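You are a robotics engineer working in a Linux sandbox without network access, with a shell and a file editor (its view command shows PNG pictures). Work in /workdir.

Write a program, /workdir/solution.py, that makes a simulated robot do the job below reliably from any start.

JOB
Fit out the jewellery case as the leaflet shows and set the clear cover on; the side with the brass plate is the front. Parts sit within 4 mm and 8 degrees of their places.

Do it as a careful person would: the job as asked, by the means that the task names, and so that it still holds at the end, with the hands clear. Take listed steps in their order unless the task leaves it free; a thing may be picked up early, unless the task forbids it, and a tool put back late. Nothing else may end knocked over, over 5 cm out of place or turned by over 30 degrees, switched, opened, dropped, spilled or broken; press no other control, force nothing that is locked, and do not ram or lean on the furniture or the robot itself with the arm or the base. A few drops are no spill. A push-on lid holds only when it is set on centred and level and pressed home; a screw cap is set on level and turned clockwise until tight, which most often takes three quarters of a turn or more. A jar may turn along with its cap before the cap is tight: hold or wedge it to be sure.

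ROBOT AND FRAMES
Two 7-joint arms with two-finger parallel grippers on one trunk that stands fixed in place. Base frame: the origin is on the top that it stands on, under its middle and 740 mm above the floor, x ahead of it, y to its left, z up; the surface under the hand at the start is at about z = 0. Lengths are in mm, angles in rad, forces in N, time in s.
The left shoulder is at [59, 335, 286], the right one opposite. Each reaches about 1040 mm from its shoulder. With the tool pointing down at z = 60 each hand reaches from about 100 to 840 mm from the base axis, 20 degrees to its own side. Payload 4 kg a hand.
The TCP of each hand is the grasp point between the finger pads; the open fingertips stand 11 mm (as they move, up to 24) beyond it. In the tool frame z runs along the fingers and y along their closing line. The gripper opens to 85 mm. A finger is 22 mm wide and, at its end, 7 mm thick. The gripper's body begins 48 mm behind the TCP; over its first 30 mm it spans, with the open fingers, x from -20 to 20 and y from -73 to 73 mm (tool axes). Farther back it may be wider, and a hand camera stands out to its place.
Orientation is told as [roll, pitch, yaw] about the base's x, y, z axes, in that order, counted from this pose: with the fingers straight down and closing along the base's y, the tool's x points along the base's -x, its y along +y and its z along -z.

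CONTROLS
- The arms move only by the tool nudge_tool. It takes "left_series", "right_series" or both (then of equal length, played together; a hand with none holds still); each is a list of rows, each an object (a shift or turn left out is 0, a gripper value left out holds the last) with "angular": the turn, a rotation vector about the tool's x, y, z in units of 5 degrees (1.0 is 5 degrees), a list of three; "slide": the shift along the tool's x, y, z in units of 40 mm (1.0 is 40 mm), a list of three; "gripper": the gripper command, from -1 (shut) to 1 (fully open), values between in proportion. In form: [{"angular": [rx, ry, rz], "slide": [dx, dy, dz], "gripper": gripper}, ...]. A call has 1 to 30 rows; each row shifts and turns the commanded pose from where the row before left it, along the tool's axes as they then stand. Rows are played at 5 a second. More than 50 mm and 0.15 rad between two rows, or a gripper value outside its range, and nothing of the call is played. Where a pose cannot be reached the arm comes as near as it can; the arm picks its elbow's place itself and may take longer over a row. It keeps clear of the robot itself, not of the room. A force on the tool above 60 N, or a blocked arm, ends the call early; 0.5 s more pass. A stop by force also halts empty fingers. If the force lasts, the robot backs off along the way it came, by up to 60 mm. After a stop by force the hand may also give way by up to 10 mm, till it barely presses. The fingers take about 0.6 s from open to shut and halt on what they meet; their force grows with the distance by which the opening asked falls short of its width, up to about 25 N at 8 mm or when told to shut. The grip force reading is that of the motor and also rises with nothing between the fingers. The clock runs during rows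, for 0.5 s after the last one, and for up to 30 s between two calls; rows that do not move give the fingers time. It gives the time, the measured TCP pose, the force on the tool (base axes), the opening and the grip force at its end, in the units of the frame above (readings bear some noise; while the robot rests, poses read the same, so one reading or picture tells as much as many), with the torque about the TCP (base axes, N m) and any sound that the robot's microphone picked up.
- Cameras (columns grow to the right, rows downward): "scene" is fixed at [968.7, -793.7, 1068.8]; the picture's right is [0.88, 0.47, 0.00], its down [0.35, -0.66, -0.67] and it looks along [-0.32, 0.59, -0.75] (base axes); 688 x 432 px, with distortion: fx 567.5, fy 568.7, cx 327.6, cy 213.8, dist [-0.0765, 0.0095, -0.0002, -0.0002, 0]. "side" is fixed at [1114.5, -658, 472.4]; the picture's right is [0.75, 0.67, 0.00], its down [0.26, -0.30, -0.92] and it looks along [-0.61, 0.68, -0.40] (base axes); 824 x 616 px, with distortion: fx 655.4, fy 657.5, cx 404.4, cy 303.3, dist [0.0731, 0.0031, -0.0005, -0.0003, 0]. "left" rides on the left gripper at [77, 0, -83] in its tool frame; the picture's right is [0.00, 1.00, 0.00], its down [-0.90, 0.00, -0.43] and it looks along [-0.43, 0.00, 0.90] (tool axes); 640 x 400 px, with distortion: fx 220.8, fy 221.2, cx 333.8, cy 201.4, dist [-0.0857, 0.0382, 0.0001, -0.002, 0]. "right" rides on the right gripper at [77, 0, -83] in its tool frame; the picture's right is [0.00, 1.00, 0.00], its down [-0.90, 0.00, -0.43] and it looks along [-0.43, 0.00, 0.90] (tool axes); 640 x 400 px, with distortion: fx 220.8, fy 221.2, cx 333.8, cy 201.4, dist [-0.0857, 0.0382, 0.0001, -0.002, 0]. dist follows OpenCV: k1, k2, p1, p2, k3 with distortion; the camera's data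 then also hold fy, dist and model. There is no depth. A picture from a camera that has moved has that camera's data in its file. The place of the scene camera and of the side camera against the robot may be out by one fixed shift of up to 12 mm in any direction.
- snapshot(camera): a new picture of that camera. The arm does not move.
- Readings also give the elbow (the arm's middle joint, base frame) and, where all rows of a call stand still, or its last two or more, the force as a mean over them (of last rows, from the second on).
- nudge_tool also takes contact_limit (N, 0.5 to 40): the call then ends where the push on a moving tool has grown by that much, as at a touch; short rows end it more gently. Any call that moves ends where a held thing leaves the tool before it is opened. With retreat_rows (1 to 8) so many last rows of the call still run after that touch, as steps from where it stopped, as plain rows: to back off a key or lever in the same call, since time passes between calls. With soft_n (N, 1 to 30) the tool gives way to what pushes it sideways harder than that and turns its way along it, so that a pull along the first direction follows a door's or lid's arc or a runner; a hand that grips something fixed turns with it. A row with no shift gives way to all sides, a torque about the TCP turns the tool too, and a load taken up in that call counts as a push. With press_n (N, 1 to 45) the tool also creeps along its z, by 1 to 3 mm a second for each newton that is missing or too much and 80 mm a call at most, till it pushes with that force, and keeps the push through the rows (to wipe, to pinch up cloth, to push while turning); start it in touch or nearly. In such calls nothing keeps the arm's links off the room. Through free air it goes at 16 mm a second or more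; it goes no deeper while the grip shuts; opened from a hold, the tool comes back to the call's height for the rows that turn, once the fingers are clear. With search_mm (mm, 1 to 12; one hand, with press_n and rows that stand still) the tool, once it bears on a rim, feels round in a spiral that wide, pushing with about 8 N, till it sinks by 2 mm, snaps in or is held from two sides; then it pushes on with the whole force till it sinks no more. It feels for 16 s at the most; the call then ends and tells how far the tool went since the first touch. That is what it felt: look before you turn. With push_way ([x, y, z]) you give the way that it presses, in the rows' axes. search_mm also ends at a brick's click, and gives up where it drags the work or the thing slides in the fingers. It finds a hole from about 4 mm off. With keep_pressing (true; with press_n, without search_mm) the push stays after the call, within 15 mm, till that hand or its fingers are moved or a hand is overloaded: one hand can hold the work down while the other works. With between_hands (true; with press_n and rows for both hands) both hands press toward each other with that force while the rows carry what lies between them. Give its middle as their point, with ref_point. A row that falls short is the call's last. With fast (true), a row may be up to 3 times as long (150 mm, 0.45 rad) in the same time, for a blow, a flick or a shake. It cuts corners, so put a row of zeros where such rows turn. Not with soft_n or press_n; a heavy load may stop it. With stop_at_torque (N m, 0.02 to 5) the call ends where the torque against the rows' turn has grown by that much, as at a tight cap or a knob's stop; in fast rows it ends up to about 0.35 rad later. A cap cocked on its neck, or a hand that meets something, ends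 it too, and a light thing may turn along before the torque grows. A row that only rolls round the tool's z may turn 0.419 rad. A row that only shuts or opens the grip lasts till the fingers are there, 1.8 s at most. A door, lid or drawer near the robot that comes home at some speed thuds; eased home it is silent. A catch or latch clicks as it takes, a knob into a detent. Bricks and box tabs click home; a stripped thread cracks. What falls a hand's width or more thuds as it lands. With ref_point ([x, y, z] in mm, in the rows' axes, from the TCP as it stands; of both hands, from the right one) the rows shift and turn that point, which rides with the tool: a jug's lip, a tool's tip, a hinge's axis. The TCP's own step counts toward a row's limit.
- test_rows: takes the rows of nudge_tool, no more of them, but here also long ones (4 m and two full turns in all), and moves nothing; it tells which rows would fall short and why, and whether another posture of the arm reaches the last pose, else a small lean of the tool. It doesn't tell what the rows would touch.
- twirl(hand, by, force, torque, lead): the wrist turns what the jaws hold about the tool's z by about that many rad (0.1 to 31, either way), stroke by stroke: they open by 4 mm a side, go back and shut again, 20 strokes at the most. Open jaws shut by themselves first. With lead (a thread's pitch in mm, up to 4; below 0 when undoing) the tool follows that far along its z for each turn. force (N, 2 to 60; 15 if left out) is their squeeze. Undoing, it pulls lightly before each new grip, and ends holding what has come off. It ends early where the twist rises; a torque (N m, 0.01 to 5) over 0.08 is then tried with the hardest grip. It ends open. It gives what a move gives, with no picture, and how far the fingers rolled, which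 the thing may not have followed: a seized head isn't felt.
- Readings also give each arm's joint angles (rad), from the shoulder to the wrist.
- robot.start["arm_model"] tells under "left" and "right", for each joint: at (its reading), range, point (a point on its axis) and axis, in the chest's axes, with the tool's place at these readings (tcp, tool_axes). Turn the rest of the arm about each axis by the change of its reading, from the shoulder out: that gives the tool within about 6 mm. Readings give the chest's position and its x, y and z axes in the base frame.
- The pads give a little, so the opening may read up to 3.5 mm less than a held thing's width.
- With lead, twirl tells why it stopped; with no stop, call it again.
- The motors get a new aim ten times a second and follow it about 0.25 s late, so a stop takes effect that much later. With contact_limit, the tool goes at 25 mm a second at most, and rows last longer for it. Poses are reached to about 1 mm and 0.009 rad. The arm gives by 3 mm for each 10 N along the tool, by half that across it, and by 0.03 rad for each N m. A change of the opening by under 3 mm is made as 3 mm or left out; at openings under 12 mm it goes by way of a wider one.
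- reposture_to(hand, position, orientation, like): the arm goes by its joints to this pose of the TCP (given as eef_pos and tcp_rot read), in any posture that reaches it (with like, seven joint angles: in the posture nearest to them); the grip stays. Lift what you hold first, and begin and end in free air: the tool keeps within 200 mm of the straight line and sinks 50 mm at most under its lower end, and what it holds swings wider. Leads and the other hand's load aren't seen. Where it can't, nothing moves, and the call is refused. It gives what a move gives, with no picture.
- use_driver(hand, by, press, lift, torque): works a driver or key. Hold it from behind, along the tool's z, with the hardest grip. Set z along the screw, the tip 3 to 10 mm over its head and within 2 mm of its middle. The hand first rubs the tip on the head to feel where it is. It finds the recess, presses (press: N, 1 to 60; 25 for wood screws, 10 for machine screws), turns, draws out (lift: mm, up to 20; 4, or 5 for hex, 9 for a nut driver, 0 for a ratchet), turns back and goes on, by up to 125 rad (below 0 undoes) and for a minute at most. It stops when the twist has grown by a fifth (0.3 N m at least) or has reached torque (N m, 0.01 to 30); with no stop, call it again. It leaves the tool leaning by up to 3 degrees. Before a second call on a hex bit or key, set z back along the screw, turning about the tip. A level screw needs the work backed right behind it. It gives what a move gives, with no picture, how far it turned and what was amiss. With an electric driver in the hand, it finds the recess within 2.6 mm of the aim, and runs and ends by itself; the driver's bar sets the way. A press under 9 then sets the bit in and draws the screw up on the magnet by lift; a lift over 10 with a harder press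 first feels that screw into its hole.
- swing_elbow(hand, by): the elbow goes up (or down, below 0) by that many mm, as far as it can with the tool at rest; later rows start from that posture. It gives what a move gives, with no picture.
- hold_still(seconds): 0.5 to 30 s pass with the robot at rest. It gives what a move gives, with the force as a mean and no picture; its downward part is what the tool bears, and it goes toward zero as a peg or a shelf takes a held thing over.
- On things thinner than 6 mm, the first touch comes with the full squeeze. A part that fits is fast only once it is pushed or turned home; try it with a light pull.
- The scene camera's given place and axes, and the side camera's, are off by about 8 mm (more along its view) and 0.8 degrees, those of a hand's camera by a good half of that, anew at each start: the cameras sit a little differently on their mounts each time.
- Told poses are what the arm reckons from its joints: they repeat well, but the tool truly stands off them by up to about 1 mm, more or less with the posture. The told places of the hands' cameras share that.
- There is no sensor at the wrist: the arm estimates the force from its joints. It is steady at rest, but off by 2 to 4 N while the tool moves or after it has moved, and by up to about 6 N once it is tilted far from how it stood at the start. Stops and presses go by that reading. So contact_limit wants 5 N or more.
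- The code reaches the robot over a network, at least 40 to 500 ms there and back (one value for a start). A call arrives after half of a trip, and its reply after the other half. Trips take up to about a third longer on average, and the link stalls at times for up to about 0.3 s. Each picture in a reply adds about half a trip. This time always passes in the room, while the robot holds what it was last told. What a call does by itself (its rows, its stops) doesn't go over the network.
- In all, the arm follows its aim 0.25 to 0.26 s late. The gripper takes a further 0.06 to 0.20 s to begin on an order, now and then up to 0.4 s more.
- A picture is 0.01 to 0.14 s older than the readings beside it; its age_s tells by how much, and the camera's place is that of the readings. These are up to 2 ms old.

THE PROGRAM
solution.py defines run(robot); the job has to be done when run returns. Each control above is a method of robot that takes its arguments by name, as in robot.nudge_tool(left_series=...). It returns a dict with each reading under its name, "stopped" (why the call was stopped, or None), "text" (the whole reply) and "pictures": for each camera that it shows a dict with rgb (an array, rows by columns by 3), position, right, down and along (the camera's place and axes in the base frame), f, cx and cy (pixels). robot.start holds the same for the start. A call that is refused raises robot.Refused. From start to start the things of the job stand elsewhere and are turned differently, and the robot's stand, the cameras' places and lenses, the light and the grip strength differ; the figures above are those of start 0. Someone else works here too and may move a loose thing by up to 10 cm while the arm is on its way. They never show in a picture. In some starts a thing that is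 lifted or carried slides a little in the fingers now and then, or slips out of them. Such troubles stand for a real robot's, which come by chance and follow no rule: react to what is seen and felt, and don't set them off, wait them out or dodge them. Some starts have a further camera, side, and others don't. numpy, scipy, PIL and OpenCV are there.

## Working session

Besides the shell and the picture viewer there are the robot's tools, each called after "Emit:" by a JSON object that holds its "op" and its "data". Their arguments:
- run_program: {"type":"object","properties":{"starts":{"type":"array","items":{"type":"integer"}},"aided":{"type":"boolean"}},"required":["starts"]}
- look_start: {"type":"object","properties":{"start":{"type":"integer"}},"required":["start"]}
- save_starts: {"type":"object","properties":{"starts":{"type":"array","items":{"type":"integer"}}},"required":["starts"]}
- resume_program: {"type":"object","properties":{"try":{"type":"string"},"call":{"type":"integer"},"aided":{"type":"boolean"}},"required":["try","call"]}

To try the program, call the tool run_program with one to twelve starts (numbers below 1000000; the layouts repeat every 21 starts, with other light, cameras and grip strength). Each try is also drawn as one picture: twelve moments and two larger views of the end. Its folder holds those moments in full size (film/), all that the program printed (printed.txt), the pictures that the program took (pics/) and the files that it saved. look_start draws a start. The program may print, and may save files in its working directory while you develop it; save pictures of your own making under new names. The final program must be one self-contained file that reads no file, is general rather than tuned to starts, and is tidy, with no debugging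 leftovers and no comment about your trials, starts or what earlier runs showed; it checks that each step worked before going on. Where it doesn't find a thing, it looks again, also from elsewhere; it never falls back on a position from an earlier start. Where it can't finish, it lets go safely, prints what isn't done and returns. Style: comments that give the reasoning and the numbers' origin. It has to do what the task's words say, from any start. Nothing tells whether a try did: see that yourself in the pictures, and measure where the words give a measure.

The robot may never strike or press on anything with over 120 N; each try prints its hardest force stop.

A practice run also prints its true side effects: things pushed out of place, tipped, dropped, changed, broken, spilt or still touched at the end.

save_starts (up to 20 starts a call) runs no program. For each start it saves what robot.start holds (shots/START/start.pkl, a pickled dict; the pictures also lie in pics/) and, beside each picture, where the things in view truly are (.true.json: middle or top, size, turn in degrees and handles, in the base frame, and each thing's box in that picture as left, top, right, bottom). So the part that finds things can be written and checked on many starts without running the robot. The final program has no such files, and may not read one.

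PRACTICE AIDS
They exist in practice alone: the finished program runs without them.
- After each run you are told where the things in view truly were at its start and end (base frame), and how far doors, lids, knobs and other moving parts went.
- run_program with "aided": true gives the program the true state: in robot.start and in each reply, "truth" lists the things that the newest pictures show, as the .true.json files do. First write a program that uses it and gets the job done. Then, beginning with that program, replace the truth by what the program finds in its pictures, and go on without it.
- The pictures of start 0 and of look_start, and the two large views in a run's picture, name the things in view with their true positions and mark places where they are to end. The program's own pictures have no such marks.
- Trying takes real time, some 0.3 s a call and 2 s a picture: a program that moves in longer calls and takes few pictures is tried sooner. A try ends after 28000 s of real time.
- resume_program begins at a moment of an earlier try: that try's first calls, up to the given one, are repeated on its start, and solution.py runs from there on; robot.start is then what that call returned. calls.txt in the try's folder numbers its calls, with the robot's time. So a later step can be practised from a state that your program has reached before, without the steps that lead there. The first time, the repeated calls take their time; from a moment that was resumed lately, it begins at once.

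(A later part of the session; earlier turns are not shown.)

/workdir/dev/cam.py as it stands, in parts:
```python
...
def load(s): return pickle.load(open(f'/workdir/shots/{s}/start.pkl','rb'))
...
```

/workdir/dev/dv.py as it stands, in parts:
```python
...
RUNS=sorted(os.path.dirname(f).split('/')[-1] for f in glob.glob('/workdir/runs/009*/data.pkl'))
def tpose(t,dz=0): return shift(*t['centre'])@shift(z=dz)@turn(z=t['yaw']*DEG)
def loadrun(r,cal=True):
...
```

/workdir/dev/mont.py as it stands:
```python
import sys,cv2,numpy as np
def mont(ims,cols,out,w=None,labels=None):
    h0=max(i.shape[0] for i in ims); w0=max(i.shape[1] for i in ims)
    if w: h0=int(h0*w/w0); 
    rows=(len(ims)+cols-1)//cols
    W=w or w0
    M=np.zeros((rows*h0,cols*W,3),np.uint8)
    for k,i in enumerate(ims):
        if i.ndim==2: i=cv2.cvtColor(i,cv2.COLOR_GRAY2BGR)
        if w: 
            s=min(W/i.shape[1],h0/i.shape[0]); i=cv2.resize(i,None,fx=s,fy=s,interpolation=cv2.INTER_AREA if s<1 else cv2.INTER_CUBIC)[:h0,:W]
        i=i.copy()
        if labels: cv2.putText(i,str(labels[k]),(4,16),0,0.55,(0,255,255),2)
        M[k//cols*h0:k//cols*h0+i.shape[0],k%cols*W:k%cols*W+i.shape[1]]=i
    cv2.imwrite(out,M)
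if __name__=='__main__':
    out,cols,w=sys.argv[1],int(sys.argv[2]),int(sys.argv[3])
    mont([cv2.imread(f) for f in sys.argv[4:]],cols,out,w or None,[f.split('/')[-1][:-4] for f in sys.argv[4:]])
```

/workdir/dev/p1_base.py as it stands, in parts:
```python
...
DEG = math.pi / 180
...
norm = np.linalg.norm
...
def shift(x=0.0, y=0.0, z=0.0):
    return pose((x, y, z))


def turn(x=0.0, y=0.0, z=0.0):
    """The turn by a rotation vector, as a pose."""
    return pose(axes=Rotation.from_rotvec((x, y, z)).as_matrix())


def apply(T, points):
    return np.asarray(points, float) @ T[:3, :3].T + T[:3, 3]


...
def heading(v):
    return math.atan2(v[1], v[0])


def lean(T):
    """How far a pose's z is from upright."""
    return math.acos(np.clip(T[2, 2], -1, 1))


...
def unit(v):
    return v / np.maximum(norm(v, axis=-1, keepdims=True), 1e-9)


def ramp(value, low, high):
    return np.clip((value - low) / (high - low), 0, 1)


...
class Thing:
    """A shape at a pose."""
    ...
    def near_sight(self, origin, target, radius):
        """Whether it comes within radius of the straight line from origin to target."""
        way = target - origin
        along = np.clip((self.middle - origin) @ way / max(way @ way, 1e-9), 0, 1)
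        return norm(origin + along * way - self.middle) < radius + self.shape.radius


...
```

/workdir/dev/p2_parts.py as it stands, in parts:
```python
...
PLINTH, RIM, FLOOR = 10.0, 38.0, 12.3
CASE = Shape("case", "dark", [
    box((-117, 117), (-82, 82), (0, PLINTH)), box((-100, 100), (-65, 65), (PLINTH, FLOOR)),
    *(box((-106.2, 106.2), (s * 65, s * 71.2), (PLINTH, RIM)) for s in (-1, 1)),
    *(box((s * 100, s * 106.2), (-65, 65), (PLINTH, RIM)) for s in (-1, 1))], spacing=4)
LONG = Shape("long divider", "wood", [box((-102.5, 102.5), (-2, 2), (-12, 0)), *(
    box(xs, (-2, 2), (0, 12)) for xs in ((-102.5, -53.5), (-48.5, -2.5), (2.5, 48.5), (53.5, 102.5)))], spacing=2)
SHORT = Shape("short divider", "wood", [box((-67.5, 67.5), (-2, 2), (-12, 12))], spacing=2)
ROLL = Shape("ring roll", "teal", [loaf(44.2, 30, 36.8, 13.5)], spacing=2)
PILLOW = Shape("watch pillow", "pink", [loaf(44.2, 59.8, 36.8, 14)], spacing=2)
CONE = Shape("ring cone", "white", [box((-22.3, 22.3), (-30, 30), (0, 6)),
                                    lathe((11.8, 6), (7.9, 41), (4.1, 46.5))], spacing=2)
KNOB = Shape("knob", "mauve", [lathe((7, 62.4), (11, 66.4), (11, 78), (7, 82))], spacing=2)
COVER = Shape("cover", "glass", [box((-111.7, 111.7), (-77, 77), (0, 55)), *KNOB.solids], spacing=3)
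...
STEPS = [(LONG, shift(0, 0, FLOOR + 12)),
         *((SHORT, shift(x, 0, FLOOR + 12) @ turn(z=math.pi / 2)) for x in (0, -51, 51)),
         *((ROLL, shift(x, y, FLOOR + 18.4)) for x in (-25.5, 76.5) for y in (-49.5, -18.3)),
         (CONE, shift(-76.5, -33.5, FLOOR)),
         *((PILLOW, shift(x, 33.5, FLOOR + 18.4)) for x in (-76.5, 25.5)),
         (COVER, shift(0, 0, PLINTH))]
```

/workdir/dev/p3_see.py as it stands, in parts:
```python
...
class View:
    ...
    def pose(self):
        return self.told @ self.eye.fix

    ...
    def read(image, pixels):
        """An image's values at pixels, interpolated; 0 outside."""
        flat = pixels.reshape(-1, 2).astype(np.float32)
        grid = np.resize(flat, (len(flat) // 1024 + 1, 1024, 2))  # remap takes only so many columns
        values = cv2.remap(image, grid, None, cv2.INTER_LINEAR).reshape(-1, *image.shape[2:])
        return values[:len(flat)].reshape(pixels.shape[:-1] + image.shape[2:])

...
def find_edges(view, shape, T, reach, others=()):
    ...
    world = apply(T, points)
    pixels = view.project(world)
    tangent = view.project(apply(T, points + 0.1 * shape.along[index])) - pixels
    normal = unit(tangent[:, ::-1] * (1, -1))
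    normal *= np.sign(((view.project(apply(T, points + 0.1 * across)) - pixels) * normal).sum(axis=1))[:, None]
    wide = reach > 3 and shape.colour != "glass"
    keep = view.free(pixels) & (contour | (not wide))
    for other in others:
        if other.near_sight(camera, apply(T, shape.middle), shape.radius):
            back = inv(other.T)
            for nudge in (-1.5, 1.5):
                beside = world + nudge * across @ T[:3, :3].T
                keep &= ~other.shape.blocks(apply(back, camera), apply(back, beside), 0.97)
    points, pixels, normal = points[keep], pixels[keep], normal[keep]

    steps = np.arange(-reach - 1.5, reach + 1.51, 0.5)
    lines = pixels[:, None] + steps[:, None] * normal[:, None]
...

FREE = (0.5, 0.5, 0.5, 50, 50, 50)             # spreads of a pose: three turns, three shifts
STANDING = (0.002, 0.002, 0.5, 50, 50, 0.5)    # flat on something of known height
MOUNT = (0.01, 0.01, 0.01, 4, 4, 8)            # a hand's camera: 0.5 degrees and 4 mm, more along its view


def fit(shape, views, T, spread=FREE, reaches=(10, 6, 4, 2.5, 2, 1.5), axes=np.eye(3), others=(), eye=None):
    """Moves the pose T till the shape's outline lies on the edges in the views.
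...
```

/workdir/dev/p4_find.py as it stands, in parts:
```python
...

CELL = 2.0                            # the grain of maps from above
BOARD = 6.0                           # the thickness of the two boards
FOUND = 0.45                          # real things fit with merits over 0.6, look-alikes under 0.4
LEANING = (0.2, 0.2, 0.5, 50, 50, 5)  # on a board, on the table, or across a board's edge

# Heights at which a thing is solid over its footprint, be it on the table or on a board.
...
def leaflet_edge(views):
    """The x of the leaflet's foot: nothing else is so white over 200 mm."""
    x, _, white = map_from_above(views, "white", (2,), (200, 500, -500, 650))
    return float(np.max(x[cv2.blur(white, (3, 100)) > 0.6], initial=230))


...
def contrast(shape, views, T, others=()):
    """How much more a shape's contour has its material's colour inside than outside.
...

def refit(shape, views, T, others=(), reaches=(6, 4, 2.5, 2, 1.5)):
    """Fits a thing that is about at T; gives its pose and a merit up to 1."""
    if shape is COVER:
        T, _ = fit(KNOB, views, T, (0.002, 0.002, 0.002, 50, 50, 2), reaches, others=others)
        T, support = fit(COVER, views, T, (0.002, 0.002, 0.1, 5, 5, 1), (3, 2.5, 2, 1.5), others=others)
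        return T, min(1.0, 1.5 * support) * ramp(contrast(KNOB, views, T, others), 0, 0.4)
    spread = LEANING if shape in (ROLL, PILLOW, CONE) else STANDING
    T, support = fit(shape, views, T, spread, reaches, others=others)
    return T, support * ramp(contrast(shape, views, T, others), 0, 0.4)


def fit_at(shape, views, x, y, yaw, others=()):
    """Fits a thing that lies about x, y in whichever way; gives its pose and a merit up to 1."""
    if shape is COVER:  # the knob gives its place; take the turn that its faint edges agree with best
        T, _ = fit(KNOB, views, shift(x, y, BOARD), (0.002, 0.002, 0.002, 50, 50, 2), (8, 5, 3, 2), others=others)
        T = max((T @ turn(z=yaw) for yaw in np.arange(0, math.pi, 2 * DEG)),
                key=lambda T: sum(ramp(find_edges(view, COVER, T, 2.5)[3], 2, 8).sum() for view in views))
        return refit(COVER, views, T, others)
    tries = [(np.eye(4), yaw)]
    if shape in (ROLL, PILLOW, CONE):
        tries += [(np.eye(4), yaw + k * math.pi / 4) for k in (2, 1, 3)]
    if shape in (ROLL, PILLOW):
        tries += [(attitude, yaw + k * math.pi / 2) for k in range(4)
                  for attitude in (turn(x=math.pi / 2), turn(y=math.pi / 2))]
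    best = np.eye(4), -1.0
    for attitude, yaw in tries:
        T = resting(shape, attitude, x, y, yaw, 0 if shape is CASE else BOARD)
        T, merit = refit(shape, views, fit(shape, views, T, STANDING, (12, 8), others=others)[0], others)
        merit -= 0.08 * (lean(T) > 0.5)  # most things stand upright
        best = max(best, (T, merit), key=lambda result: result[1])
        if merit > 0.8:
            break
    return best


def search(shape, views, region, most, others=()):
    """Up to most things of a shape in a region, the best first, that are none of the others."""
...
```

View /workdir/v/a.png

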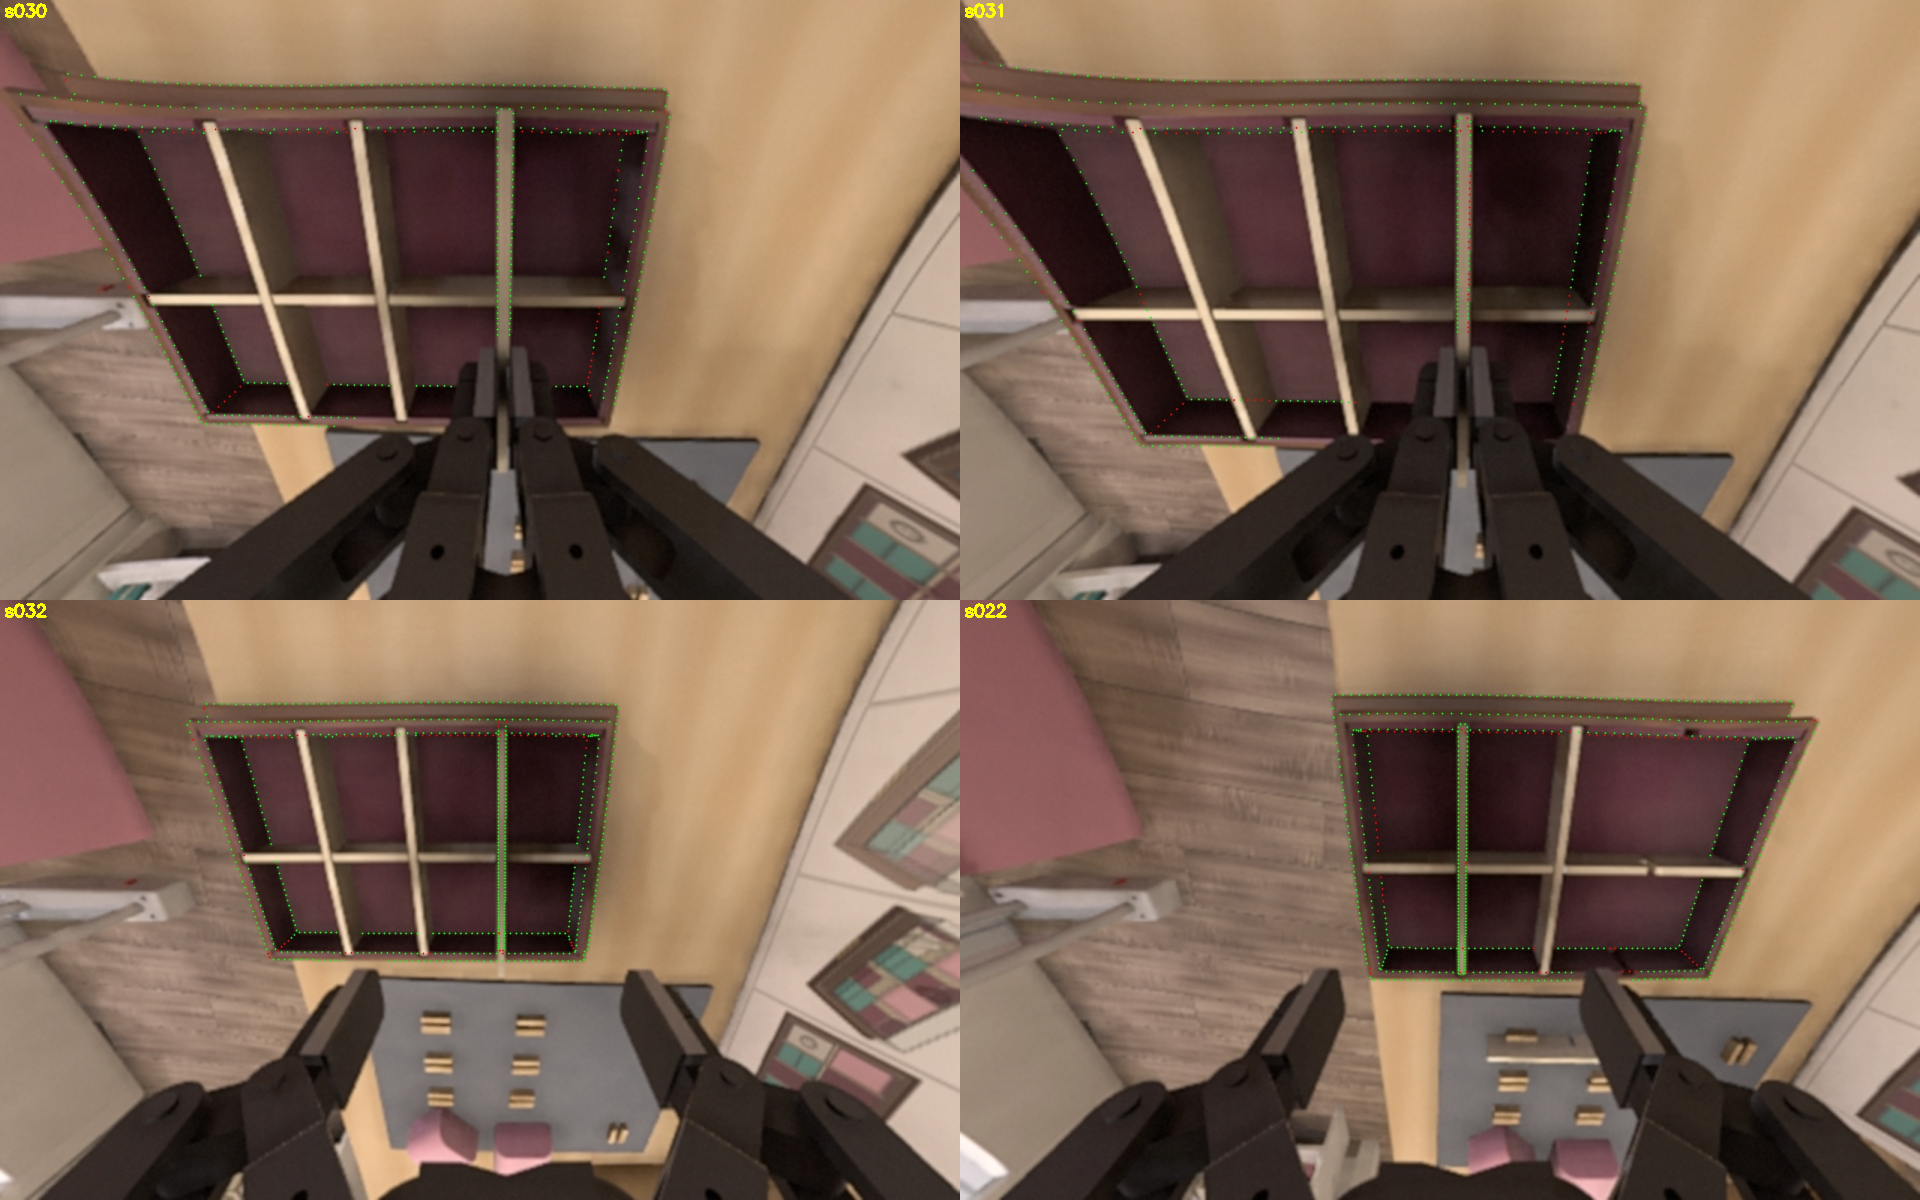

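```bash
cd /workdir; python3 - <<'E'
import json,glob
f=sorted(glob.glob('shots/2/pics/*scene*.true.json'))[0]
d=json.load(open(f))
print(type(d), d.keys() if isinstance(d,dict) else len(d))
for t in (d if isinstance(d,list) else d.get('things',d)): print({k:v for k,v in t.items() if k not in('box',)})
E
python3 dev/mont.py v/a.png 2 960 runs/011_start2/s068.jpg runs/011_start2/s069.jpg runs/011_start2/s074.jpg runs/011_start2/s047.jpg
```

```text
<class 'dict'> dict_keys(['time_s', 'things'])
{'name': 'jewellery case', 'centre': [530.0, 8.0, 19.0], 'size': [234.0, 164.0, 38.0], 'yaw': -179.0, 'tilt': 0, 'foot_top_z': [0.0, 38.0]}
{'name': 'long divider', 'centre': [344.0, 251.0, 18.0], 'size': [205.0, 4.0, 24.0], 'yaw': 89.0, 'tilt': 0, 'foot_top_z': [6.0, 30.0]}
{'name': 'short divider', 'centre': [492.0, 163.0, 18.0], 'size': [135.0, 4.0, 24.0], 'yaw': 179.0, 'tilt': 0, 'foot_top_z': [6.0, 30.0]}
{'name': 'short divider', 'centre': [493.0, 213.0, 18.0], 'size': [135.0, 4.0, 24.0], 'yaw': 179.0, 'tilt': 0, 'foot_top_z': [6.0, 30.0]}
{'name': 'short divider', 'centre': [494.0, 263.0, 18.0], 'size': [135.0, 4.0, 24.0], 'yaw': 179.0, 'tilt': 0, 'foot_top_z': [6.0, 30.0]}
{'name': 'ring roll', 'centre': [515.0, -391.0, 25.0], 'size': [45.0, 30.0, 37.0], 'yaw': -163.0, 'tilt': 0, 'foot_top_z': [6.0, 43.0]}
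{'name': 'ring roll', 'centre': [607.0, -348.0, 23.0], 'size': [45.0, 30.0, 37.0], 'yaw': -160.0, 'tilt': 13, 'foot_top_z': [-1.0, 47.0]}
{'name': 'ring roll', 'centre': [560.0, -254.0, 25.0], 'size': [45.0, 30.0, 37.0], 'yaw': 90.0, 'tilt': 0, 'foot_top_z': [6.0, 43.0]}
{'name': 'ring roll', 'centre': [541.0, -170.0, 25.0], 'size': [45.0, 30.0, 37.0], 'yaw': -119.0, 'tilt': 0, 'foot_top_z': [6.0, 43.0]}
{'name': 'watch pillow', 'centre': [533.0, 319.0, 25.0], 'size': [45.0, 60.0, 37.0], 'yaw': 38.0, 'tilt': 0, 'foot_top_z': [6.0, 43.0]}
{'name': 'watch pillow', 'centre': [451.0, 334.0, 25.0], 'size': [45.0, 60.0, 37.0], 'yaw': 89.0, 'tilt': 0, 'foot_top_z': [6.0, 43.0]}
{'name': 'ring cone', 'centre': [495.0, -285.0, 30.0], 'size': [45.0, 60.0, 47.0], 'yaw': 180.0, 'tilt': 0, 'foot_top_z': [6.0, 53.0]}
{'name': 'case cover', 'centre': [382.0, -285.0, 47.0], 'size': [224.0, 154.0, 82.0], 'yaw': 90.0, 'tilt': 0, 'foot_top_z': [6.0, 88.0]}
{'name': 'divider rack', 'centre': [449.0, 249.0, 8.0], 'size': [250.0, 300.0, 15.0], 'yaw': 89.0, 'tilt': 0, 'foot_top_z': [0.0, 15.0]}
{'name': 'cover board', 'centre': [450.0, -285.0, 3.0], 'size': [250.0, 300.0, 6.0], 'yaw': 90.0, 'tilt': 0, 'foot_top_z': [0.0, 6.0]}
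{'name': 'case leaflet', 'centre': [177.0, 18.0, 133.0], 'size': [420.0, 193.0, 265.0], 'yaw': 92.0, 'tilt': 0, 'foot_top_z': [0.0, 265.0]}
```

View /workdir/v/a.png

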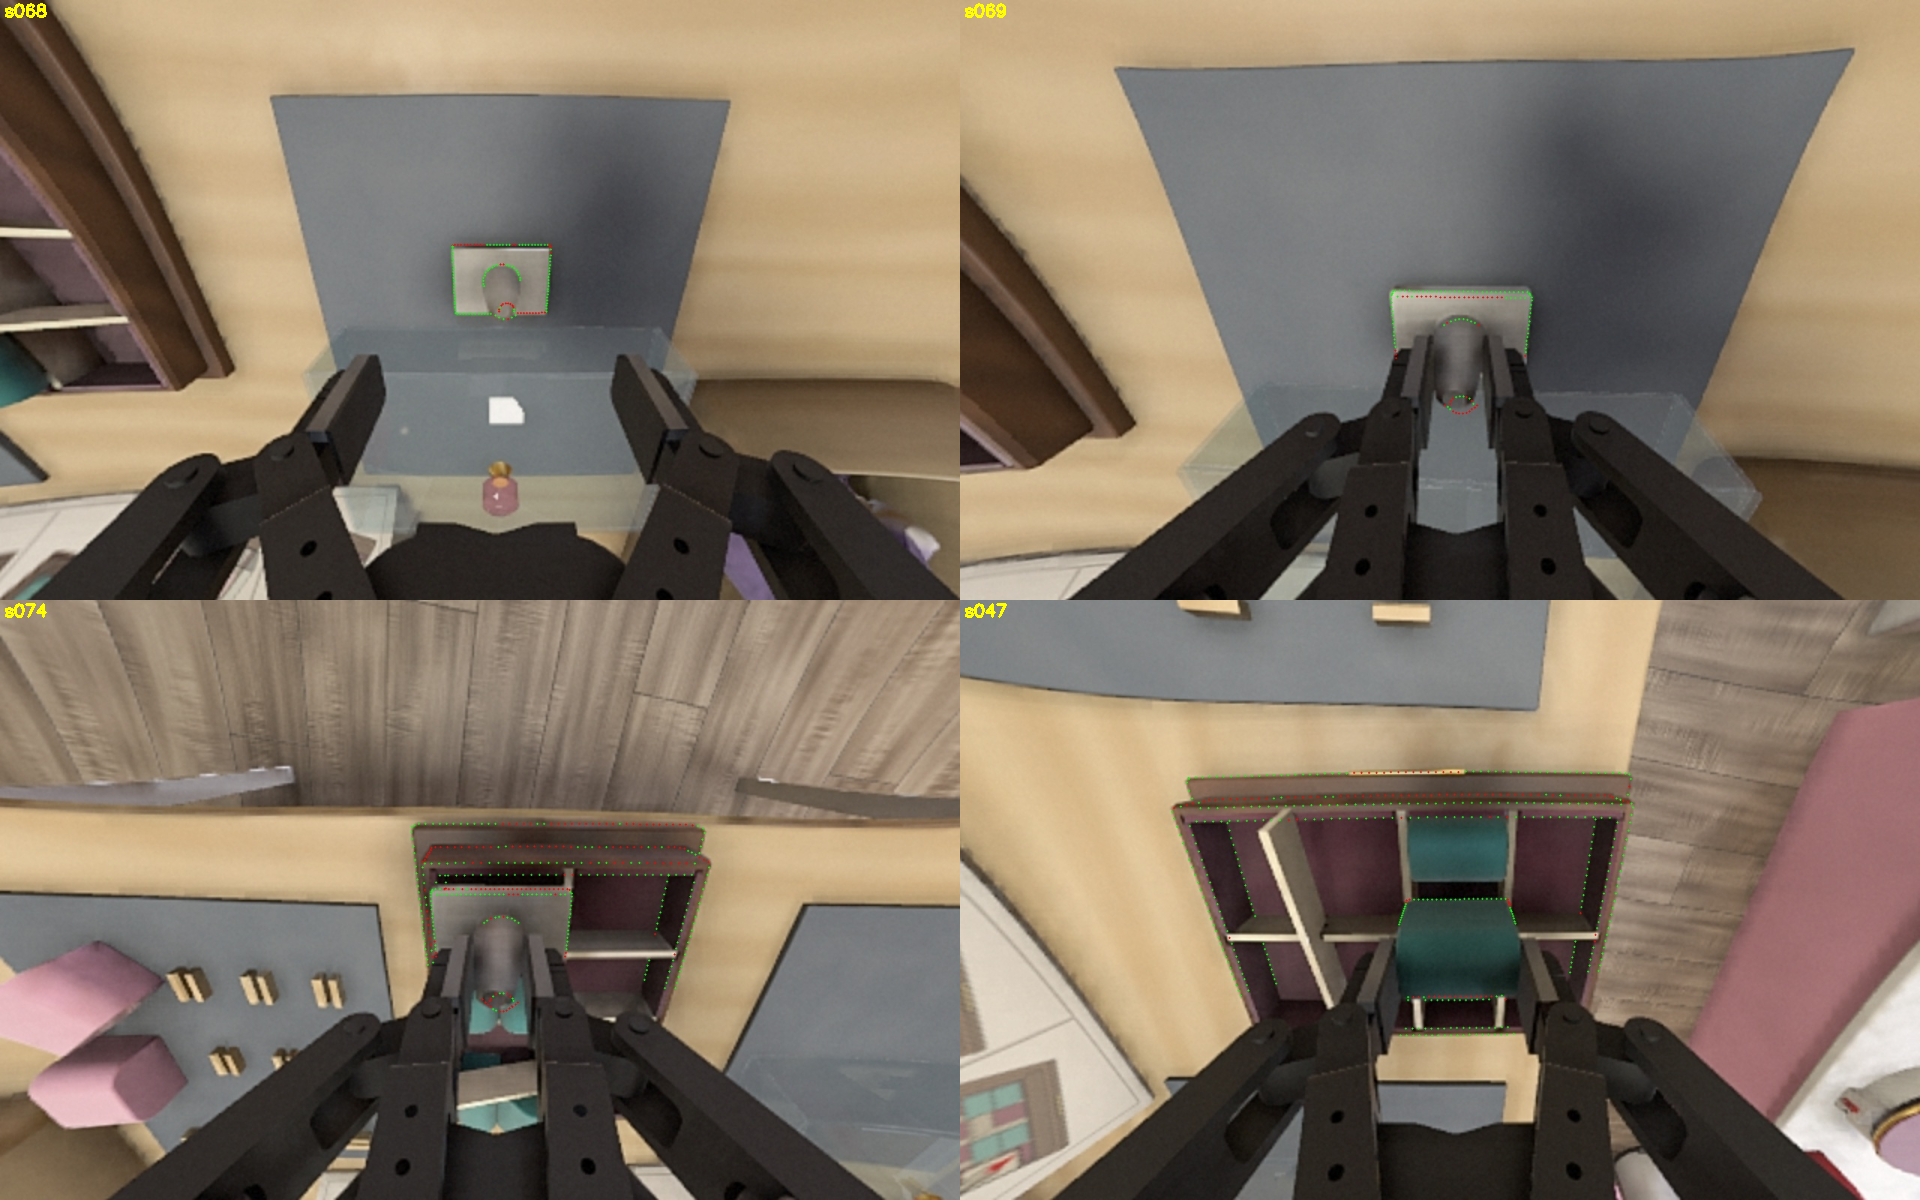

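```bash
cd /workdir; cp -r dev /tmp/dev_v1; python3 - <<'E'
import re
def sub(f,a,b,n=1):
    s=open(f).read(); assert s.count(a)>=1,(f,a); open(f,'w').write(s.replace(a,b) if n==0 else s.replace(a,b,n))
# --- see
sub('dev/p3_see.py','''        if other.near_sight(camera, apply(T, shape.middle), shape.radius):''','''        if other.shape is not COVER and other.near_sight(camera, apply(T, shape.middle), shape.radius):''')
sub('dev/p3_see.py','''FREE = (0.5, 0.5, 0.5, 50, 50, 50)             # spreads of a pose: three turns, three shifts
STANDING = (0.002, 0.002, 0.5, 50, 50, 0.5)    # flat on something of known height
MOUNT = (0.01, 0.01, 0.01, 4, 4, 8)            # a hand's camera: 0.5 degrees and 4 mm, more along its view


def fit(shape, views, T, spread=FREE,''','''# Spreads of a pose: three turns, three shifts. Hundreds of samples outweigh all but very small ones.
FREE = (0.2, 0.2, 0.5, 50, 50, 5)
FLAT = (0.0005, 0.0005, 0.5, 50, 50, 0.02)   # flat on something of known height
UPRIGHT = (0.002, 0.002, 0.5, 50, 50, 0.5)   # the same, with room for the arm's own error
MOUNT = (0.01, 0.01, 0.01, 4, 4, 8)          # a hand's camera: 0.5 degrees and 4 mm, more along its view


def fit(shape, views, T, spread,''')
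# --- find
s=open('dev/p4_find.py').read()
s=s.replace('''CELL = 2.0                            # the grain of maps from above
BOARD = 6.0                           # the thickness of the two boards
FOUND = 0.45                          # real things fit with merits over 0.6, look-alikes under 0.4
LEANING = (0.2, 0.2, 0.5, 50, 50, 5)  # on a board, on the table, or across a board's edge
''','''CELL = 2.0    # the grain of maps from above
BOARD = 6.0   # the thickness of the two boards
FOUND = 0.45  # real things fit with merits over 0.6, look-alikes under 0.4
''')
a=s.index('def refit(');b=s.index('def fit_at(')
s=s[:a]+'''def laid_flat(shape, T, level):
    """The pose nearest to T in which a shape has one of its sides flat on a level."""
    k = np.argmax(abs(T[2, :3]))
    up = T[:3, k] * np.sign(T[2, k])
    T = pose(T[:3, 3], turn(*unit(np.cross(up, (0, 0, 1))) * math.acos(min(up[2], 1)))[:3, :3] @ T[:3, :3])
    return shift(z=level - apply(T, shape.corners)[:, 2].min()) @ T


def refit(shape, views, T, others=(), reaches=(6, 4, 2.5, 2, 1.5)):
    """Fits a thing that is about at T; gives its pose and a merit up to 1."""
    if shape is COVER:
        T, _ = fit(KNOB, views, T, (0.002, 0.002, 0.002, 50, 50, 2), reaches, others=others)
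        T, support = fit(COVER, views, T, (0.002, 0.002, 0.1, 5, 5, 1), (3, 2.5, 2, 1.5), others=others)
        return T, min(1.0, 1.5 * support) * ramp(contrast(KNOB, views, T, others), 0, 0.4)
    T, support = fit(shape, views, T, UPRIGHT if shape is CASE else FREE, reaches, others=others)
    # A free fit tilts by some degrees to please stray edges, so it has to beat a flat one clearly.
    results = [(T, support - 0.08)]
    for level in (0, BOARD, FLOOR, FLOOR + 24):
        flat = laid_flat(shape, T, level)
        if abs(flat[2, 3] - T[2, 3]) < 7:
            results.append(fit(shape, views, flat, FLAT, (6, 4, 2.5, 2, 1.5), others=others))
    T, support = max(results, key=lambda result: result[1])
    return T, support * ramp(contrast(shape, views, T, others), 0, 0.4)


'''+s[b:]
s=s.replace('fit(shape, views, T, STANDING, (12, 8), others=others)','fit(shape, views, T, UPRIGHT, (12, 8), others=others)')
open('dev/p4_find.py','w').write(s)
E
cat > dev/t16.py <<'E'
# finder test against truth on survey runs
exec(open('/workdir/dev/dv.py').read())
NAMES={'long divider':LONG,'short divider':SHORT,'ring roll':ROLL,'watch pillow':PILLOW,'ring cone':CONE,'case cover':COVER}
for r in (sys.argv[1:] or RUNS):
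    V,eyes,truth=loadrun(r);V=V[:8];t0=time.time()
    back=leaflet_edge(V);bench=(back,800,-560,700)
    c=[t for t in truth if t['name']=='jewellery case'][0];things=[Thing(CASE,tpose(c,-19))]
    for n,sh in NAMES.items():
        tt=[t for t in truth if t['name']==n];f=search(sh,V,bench,sum(s is sh for s,_ in STEPS),things);things+=f
        out=[]
        for th in f:
            t=min(tt,key=lambda t:norm(th.middle-t['centre']));d=th.middle-t['centre']
            dy=(heading(th.T[:,0])/DEG-t['yaw']+90)%180-90
            out.append('(%.0f %.0f %.0f|%.0f %.0f/%d)'%(*d,dy,lean(th.T)/DEG,t['tilt']))
        print(r[4:],n[:12],len(f),'/',len(tt),*out)
    print('  t',round(time.time()-t0))
E
cd dev; python3 t16.py 009_start1 009_start3 009_start12 009_start19
```

```text
start1 long divider 1 / 1 (-0 1 0|-0 0/0)
start1 short divide 3 / 3 (0 1 -0|-0 0/0) (-0 -0 0|-0 0/0) (0 0 0|-0 0/0)
start1 ring roll 4 / 4 (-0 -1 -1|1 0/0) (-1 -1 -1|-0 0/0) (-1 -1 -1|-1 0/0) (-1 -1 -1|-0 0/0)
start1 watch pillow 2 / 2 (-0 2 -4|1 10/0) (-1 1 -1|0 13/10)
start1 ring cone 1 / 1 (-1 -1 -1|0 0/0)
start1 case cover 1 / 1 (-1 -2 -1|0 0/0)
  t 22
start3 long divider 1 / 1 (-1 0 2|0 7/0)
start3 short divide 3 / 3 (1 -1 0|-0 0/0) (1 0 -0|-0 0/0) (0 -0 0|-0 0/0)
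start3 ring roll 4 / 4 (-0 -0 -1|-0 0/0) (-0 -1 -1|-0 0/0) (-0 1 -1|-1 0/0) (-0 0 0|0 90/90)
start3 watch pillow 2 / 2 (1 -1 -1|1 0/0) (0 0 -3|-0 1/0)
start3 ring cone 1 / 1 (-1 0 -1|-0 0/0)
start3 case cover 1 / 1 (-1 -0 -1|0 0/0)
  t 28
start12 long divider 1 / 1 (-3 0 1|-0 8/0)
start12 short divide 3 / 3 (-1 -1 0|-0 0/0) (-1 -0 -0|-0 0/0) (-1 -0 0|-0 0/0)
start12 ring roll 4 / 4 (-0 -0 -0|0 90/90) (0 0 2|-0 1/0) (0 1 -1|0 0/0) (0 0 -1|0 0/0)
start12 watch pillow 2 / 2 (-1 -0 -1|-0 0/0) (-1 0 -3|0 1/0)
start12 ring cone 1 / 1 (0 1 -1|-0 0/0)
start12 case cover 1 / 1 (1 -0 -1|0 0/0)
  t 25
start19 long divider 1 / 1 (-1 1 1|0 6/0)
start19 short divide 3 / 3 (0 1 0|-0 0/0) (-1 0 0|-0 0/0) (0 2 2|0 5/0)
start19 ring roll 4 / 4 (-0 0 0|-3 4/0) (-0 -1 -1|-0 0/0) (-1 -0 -1|-1 0/0) (-1 -0 -1|2 10/10)
start19 watch pillow 2 / 2 (-0 0 -1|-0 0/0) (0 0 -1|-0 0/0)
start19 ring cone 1 / 1 (-1 0 -1|0 0/0)
start19 case cover 1 / 1 (-0 -0 -1|0 0/0)
  t 22
```

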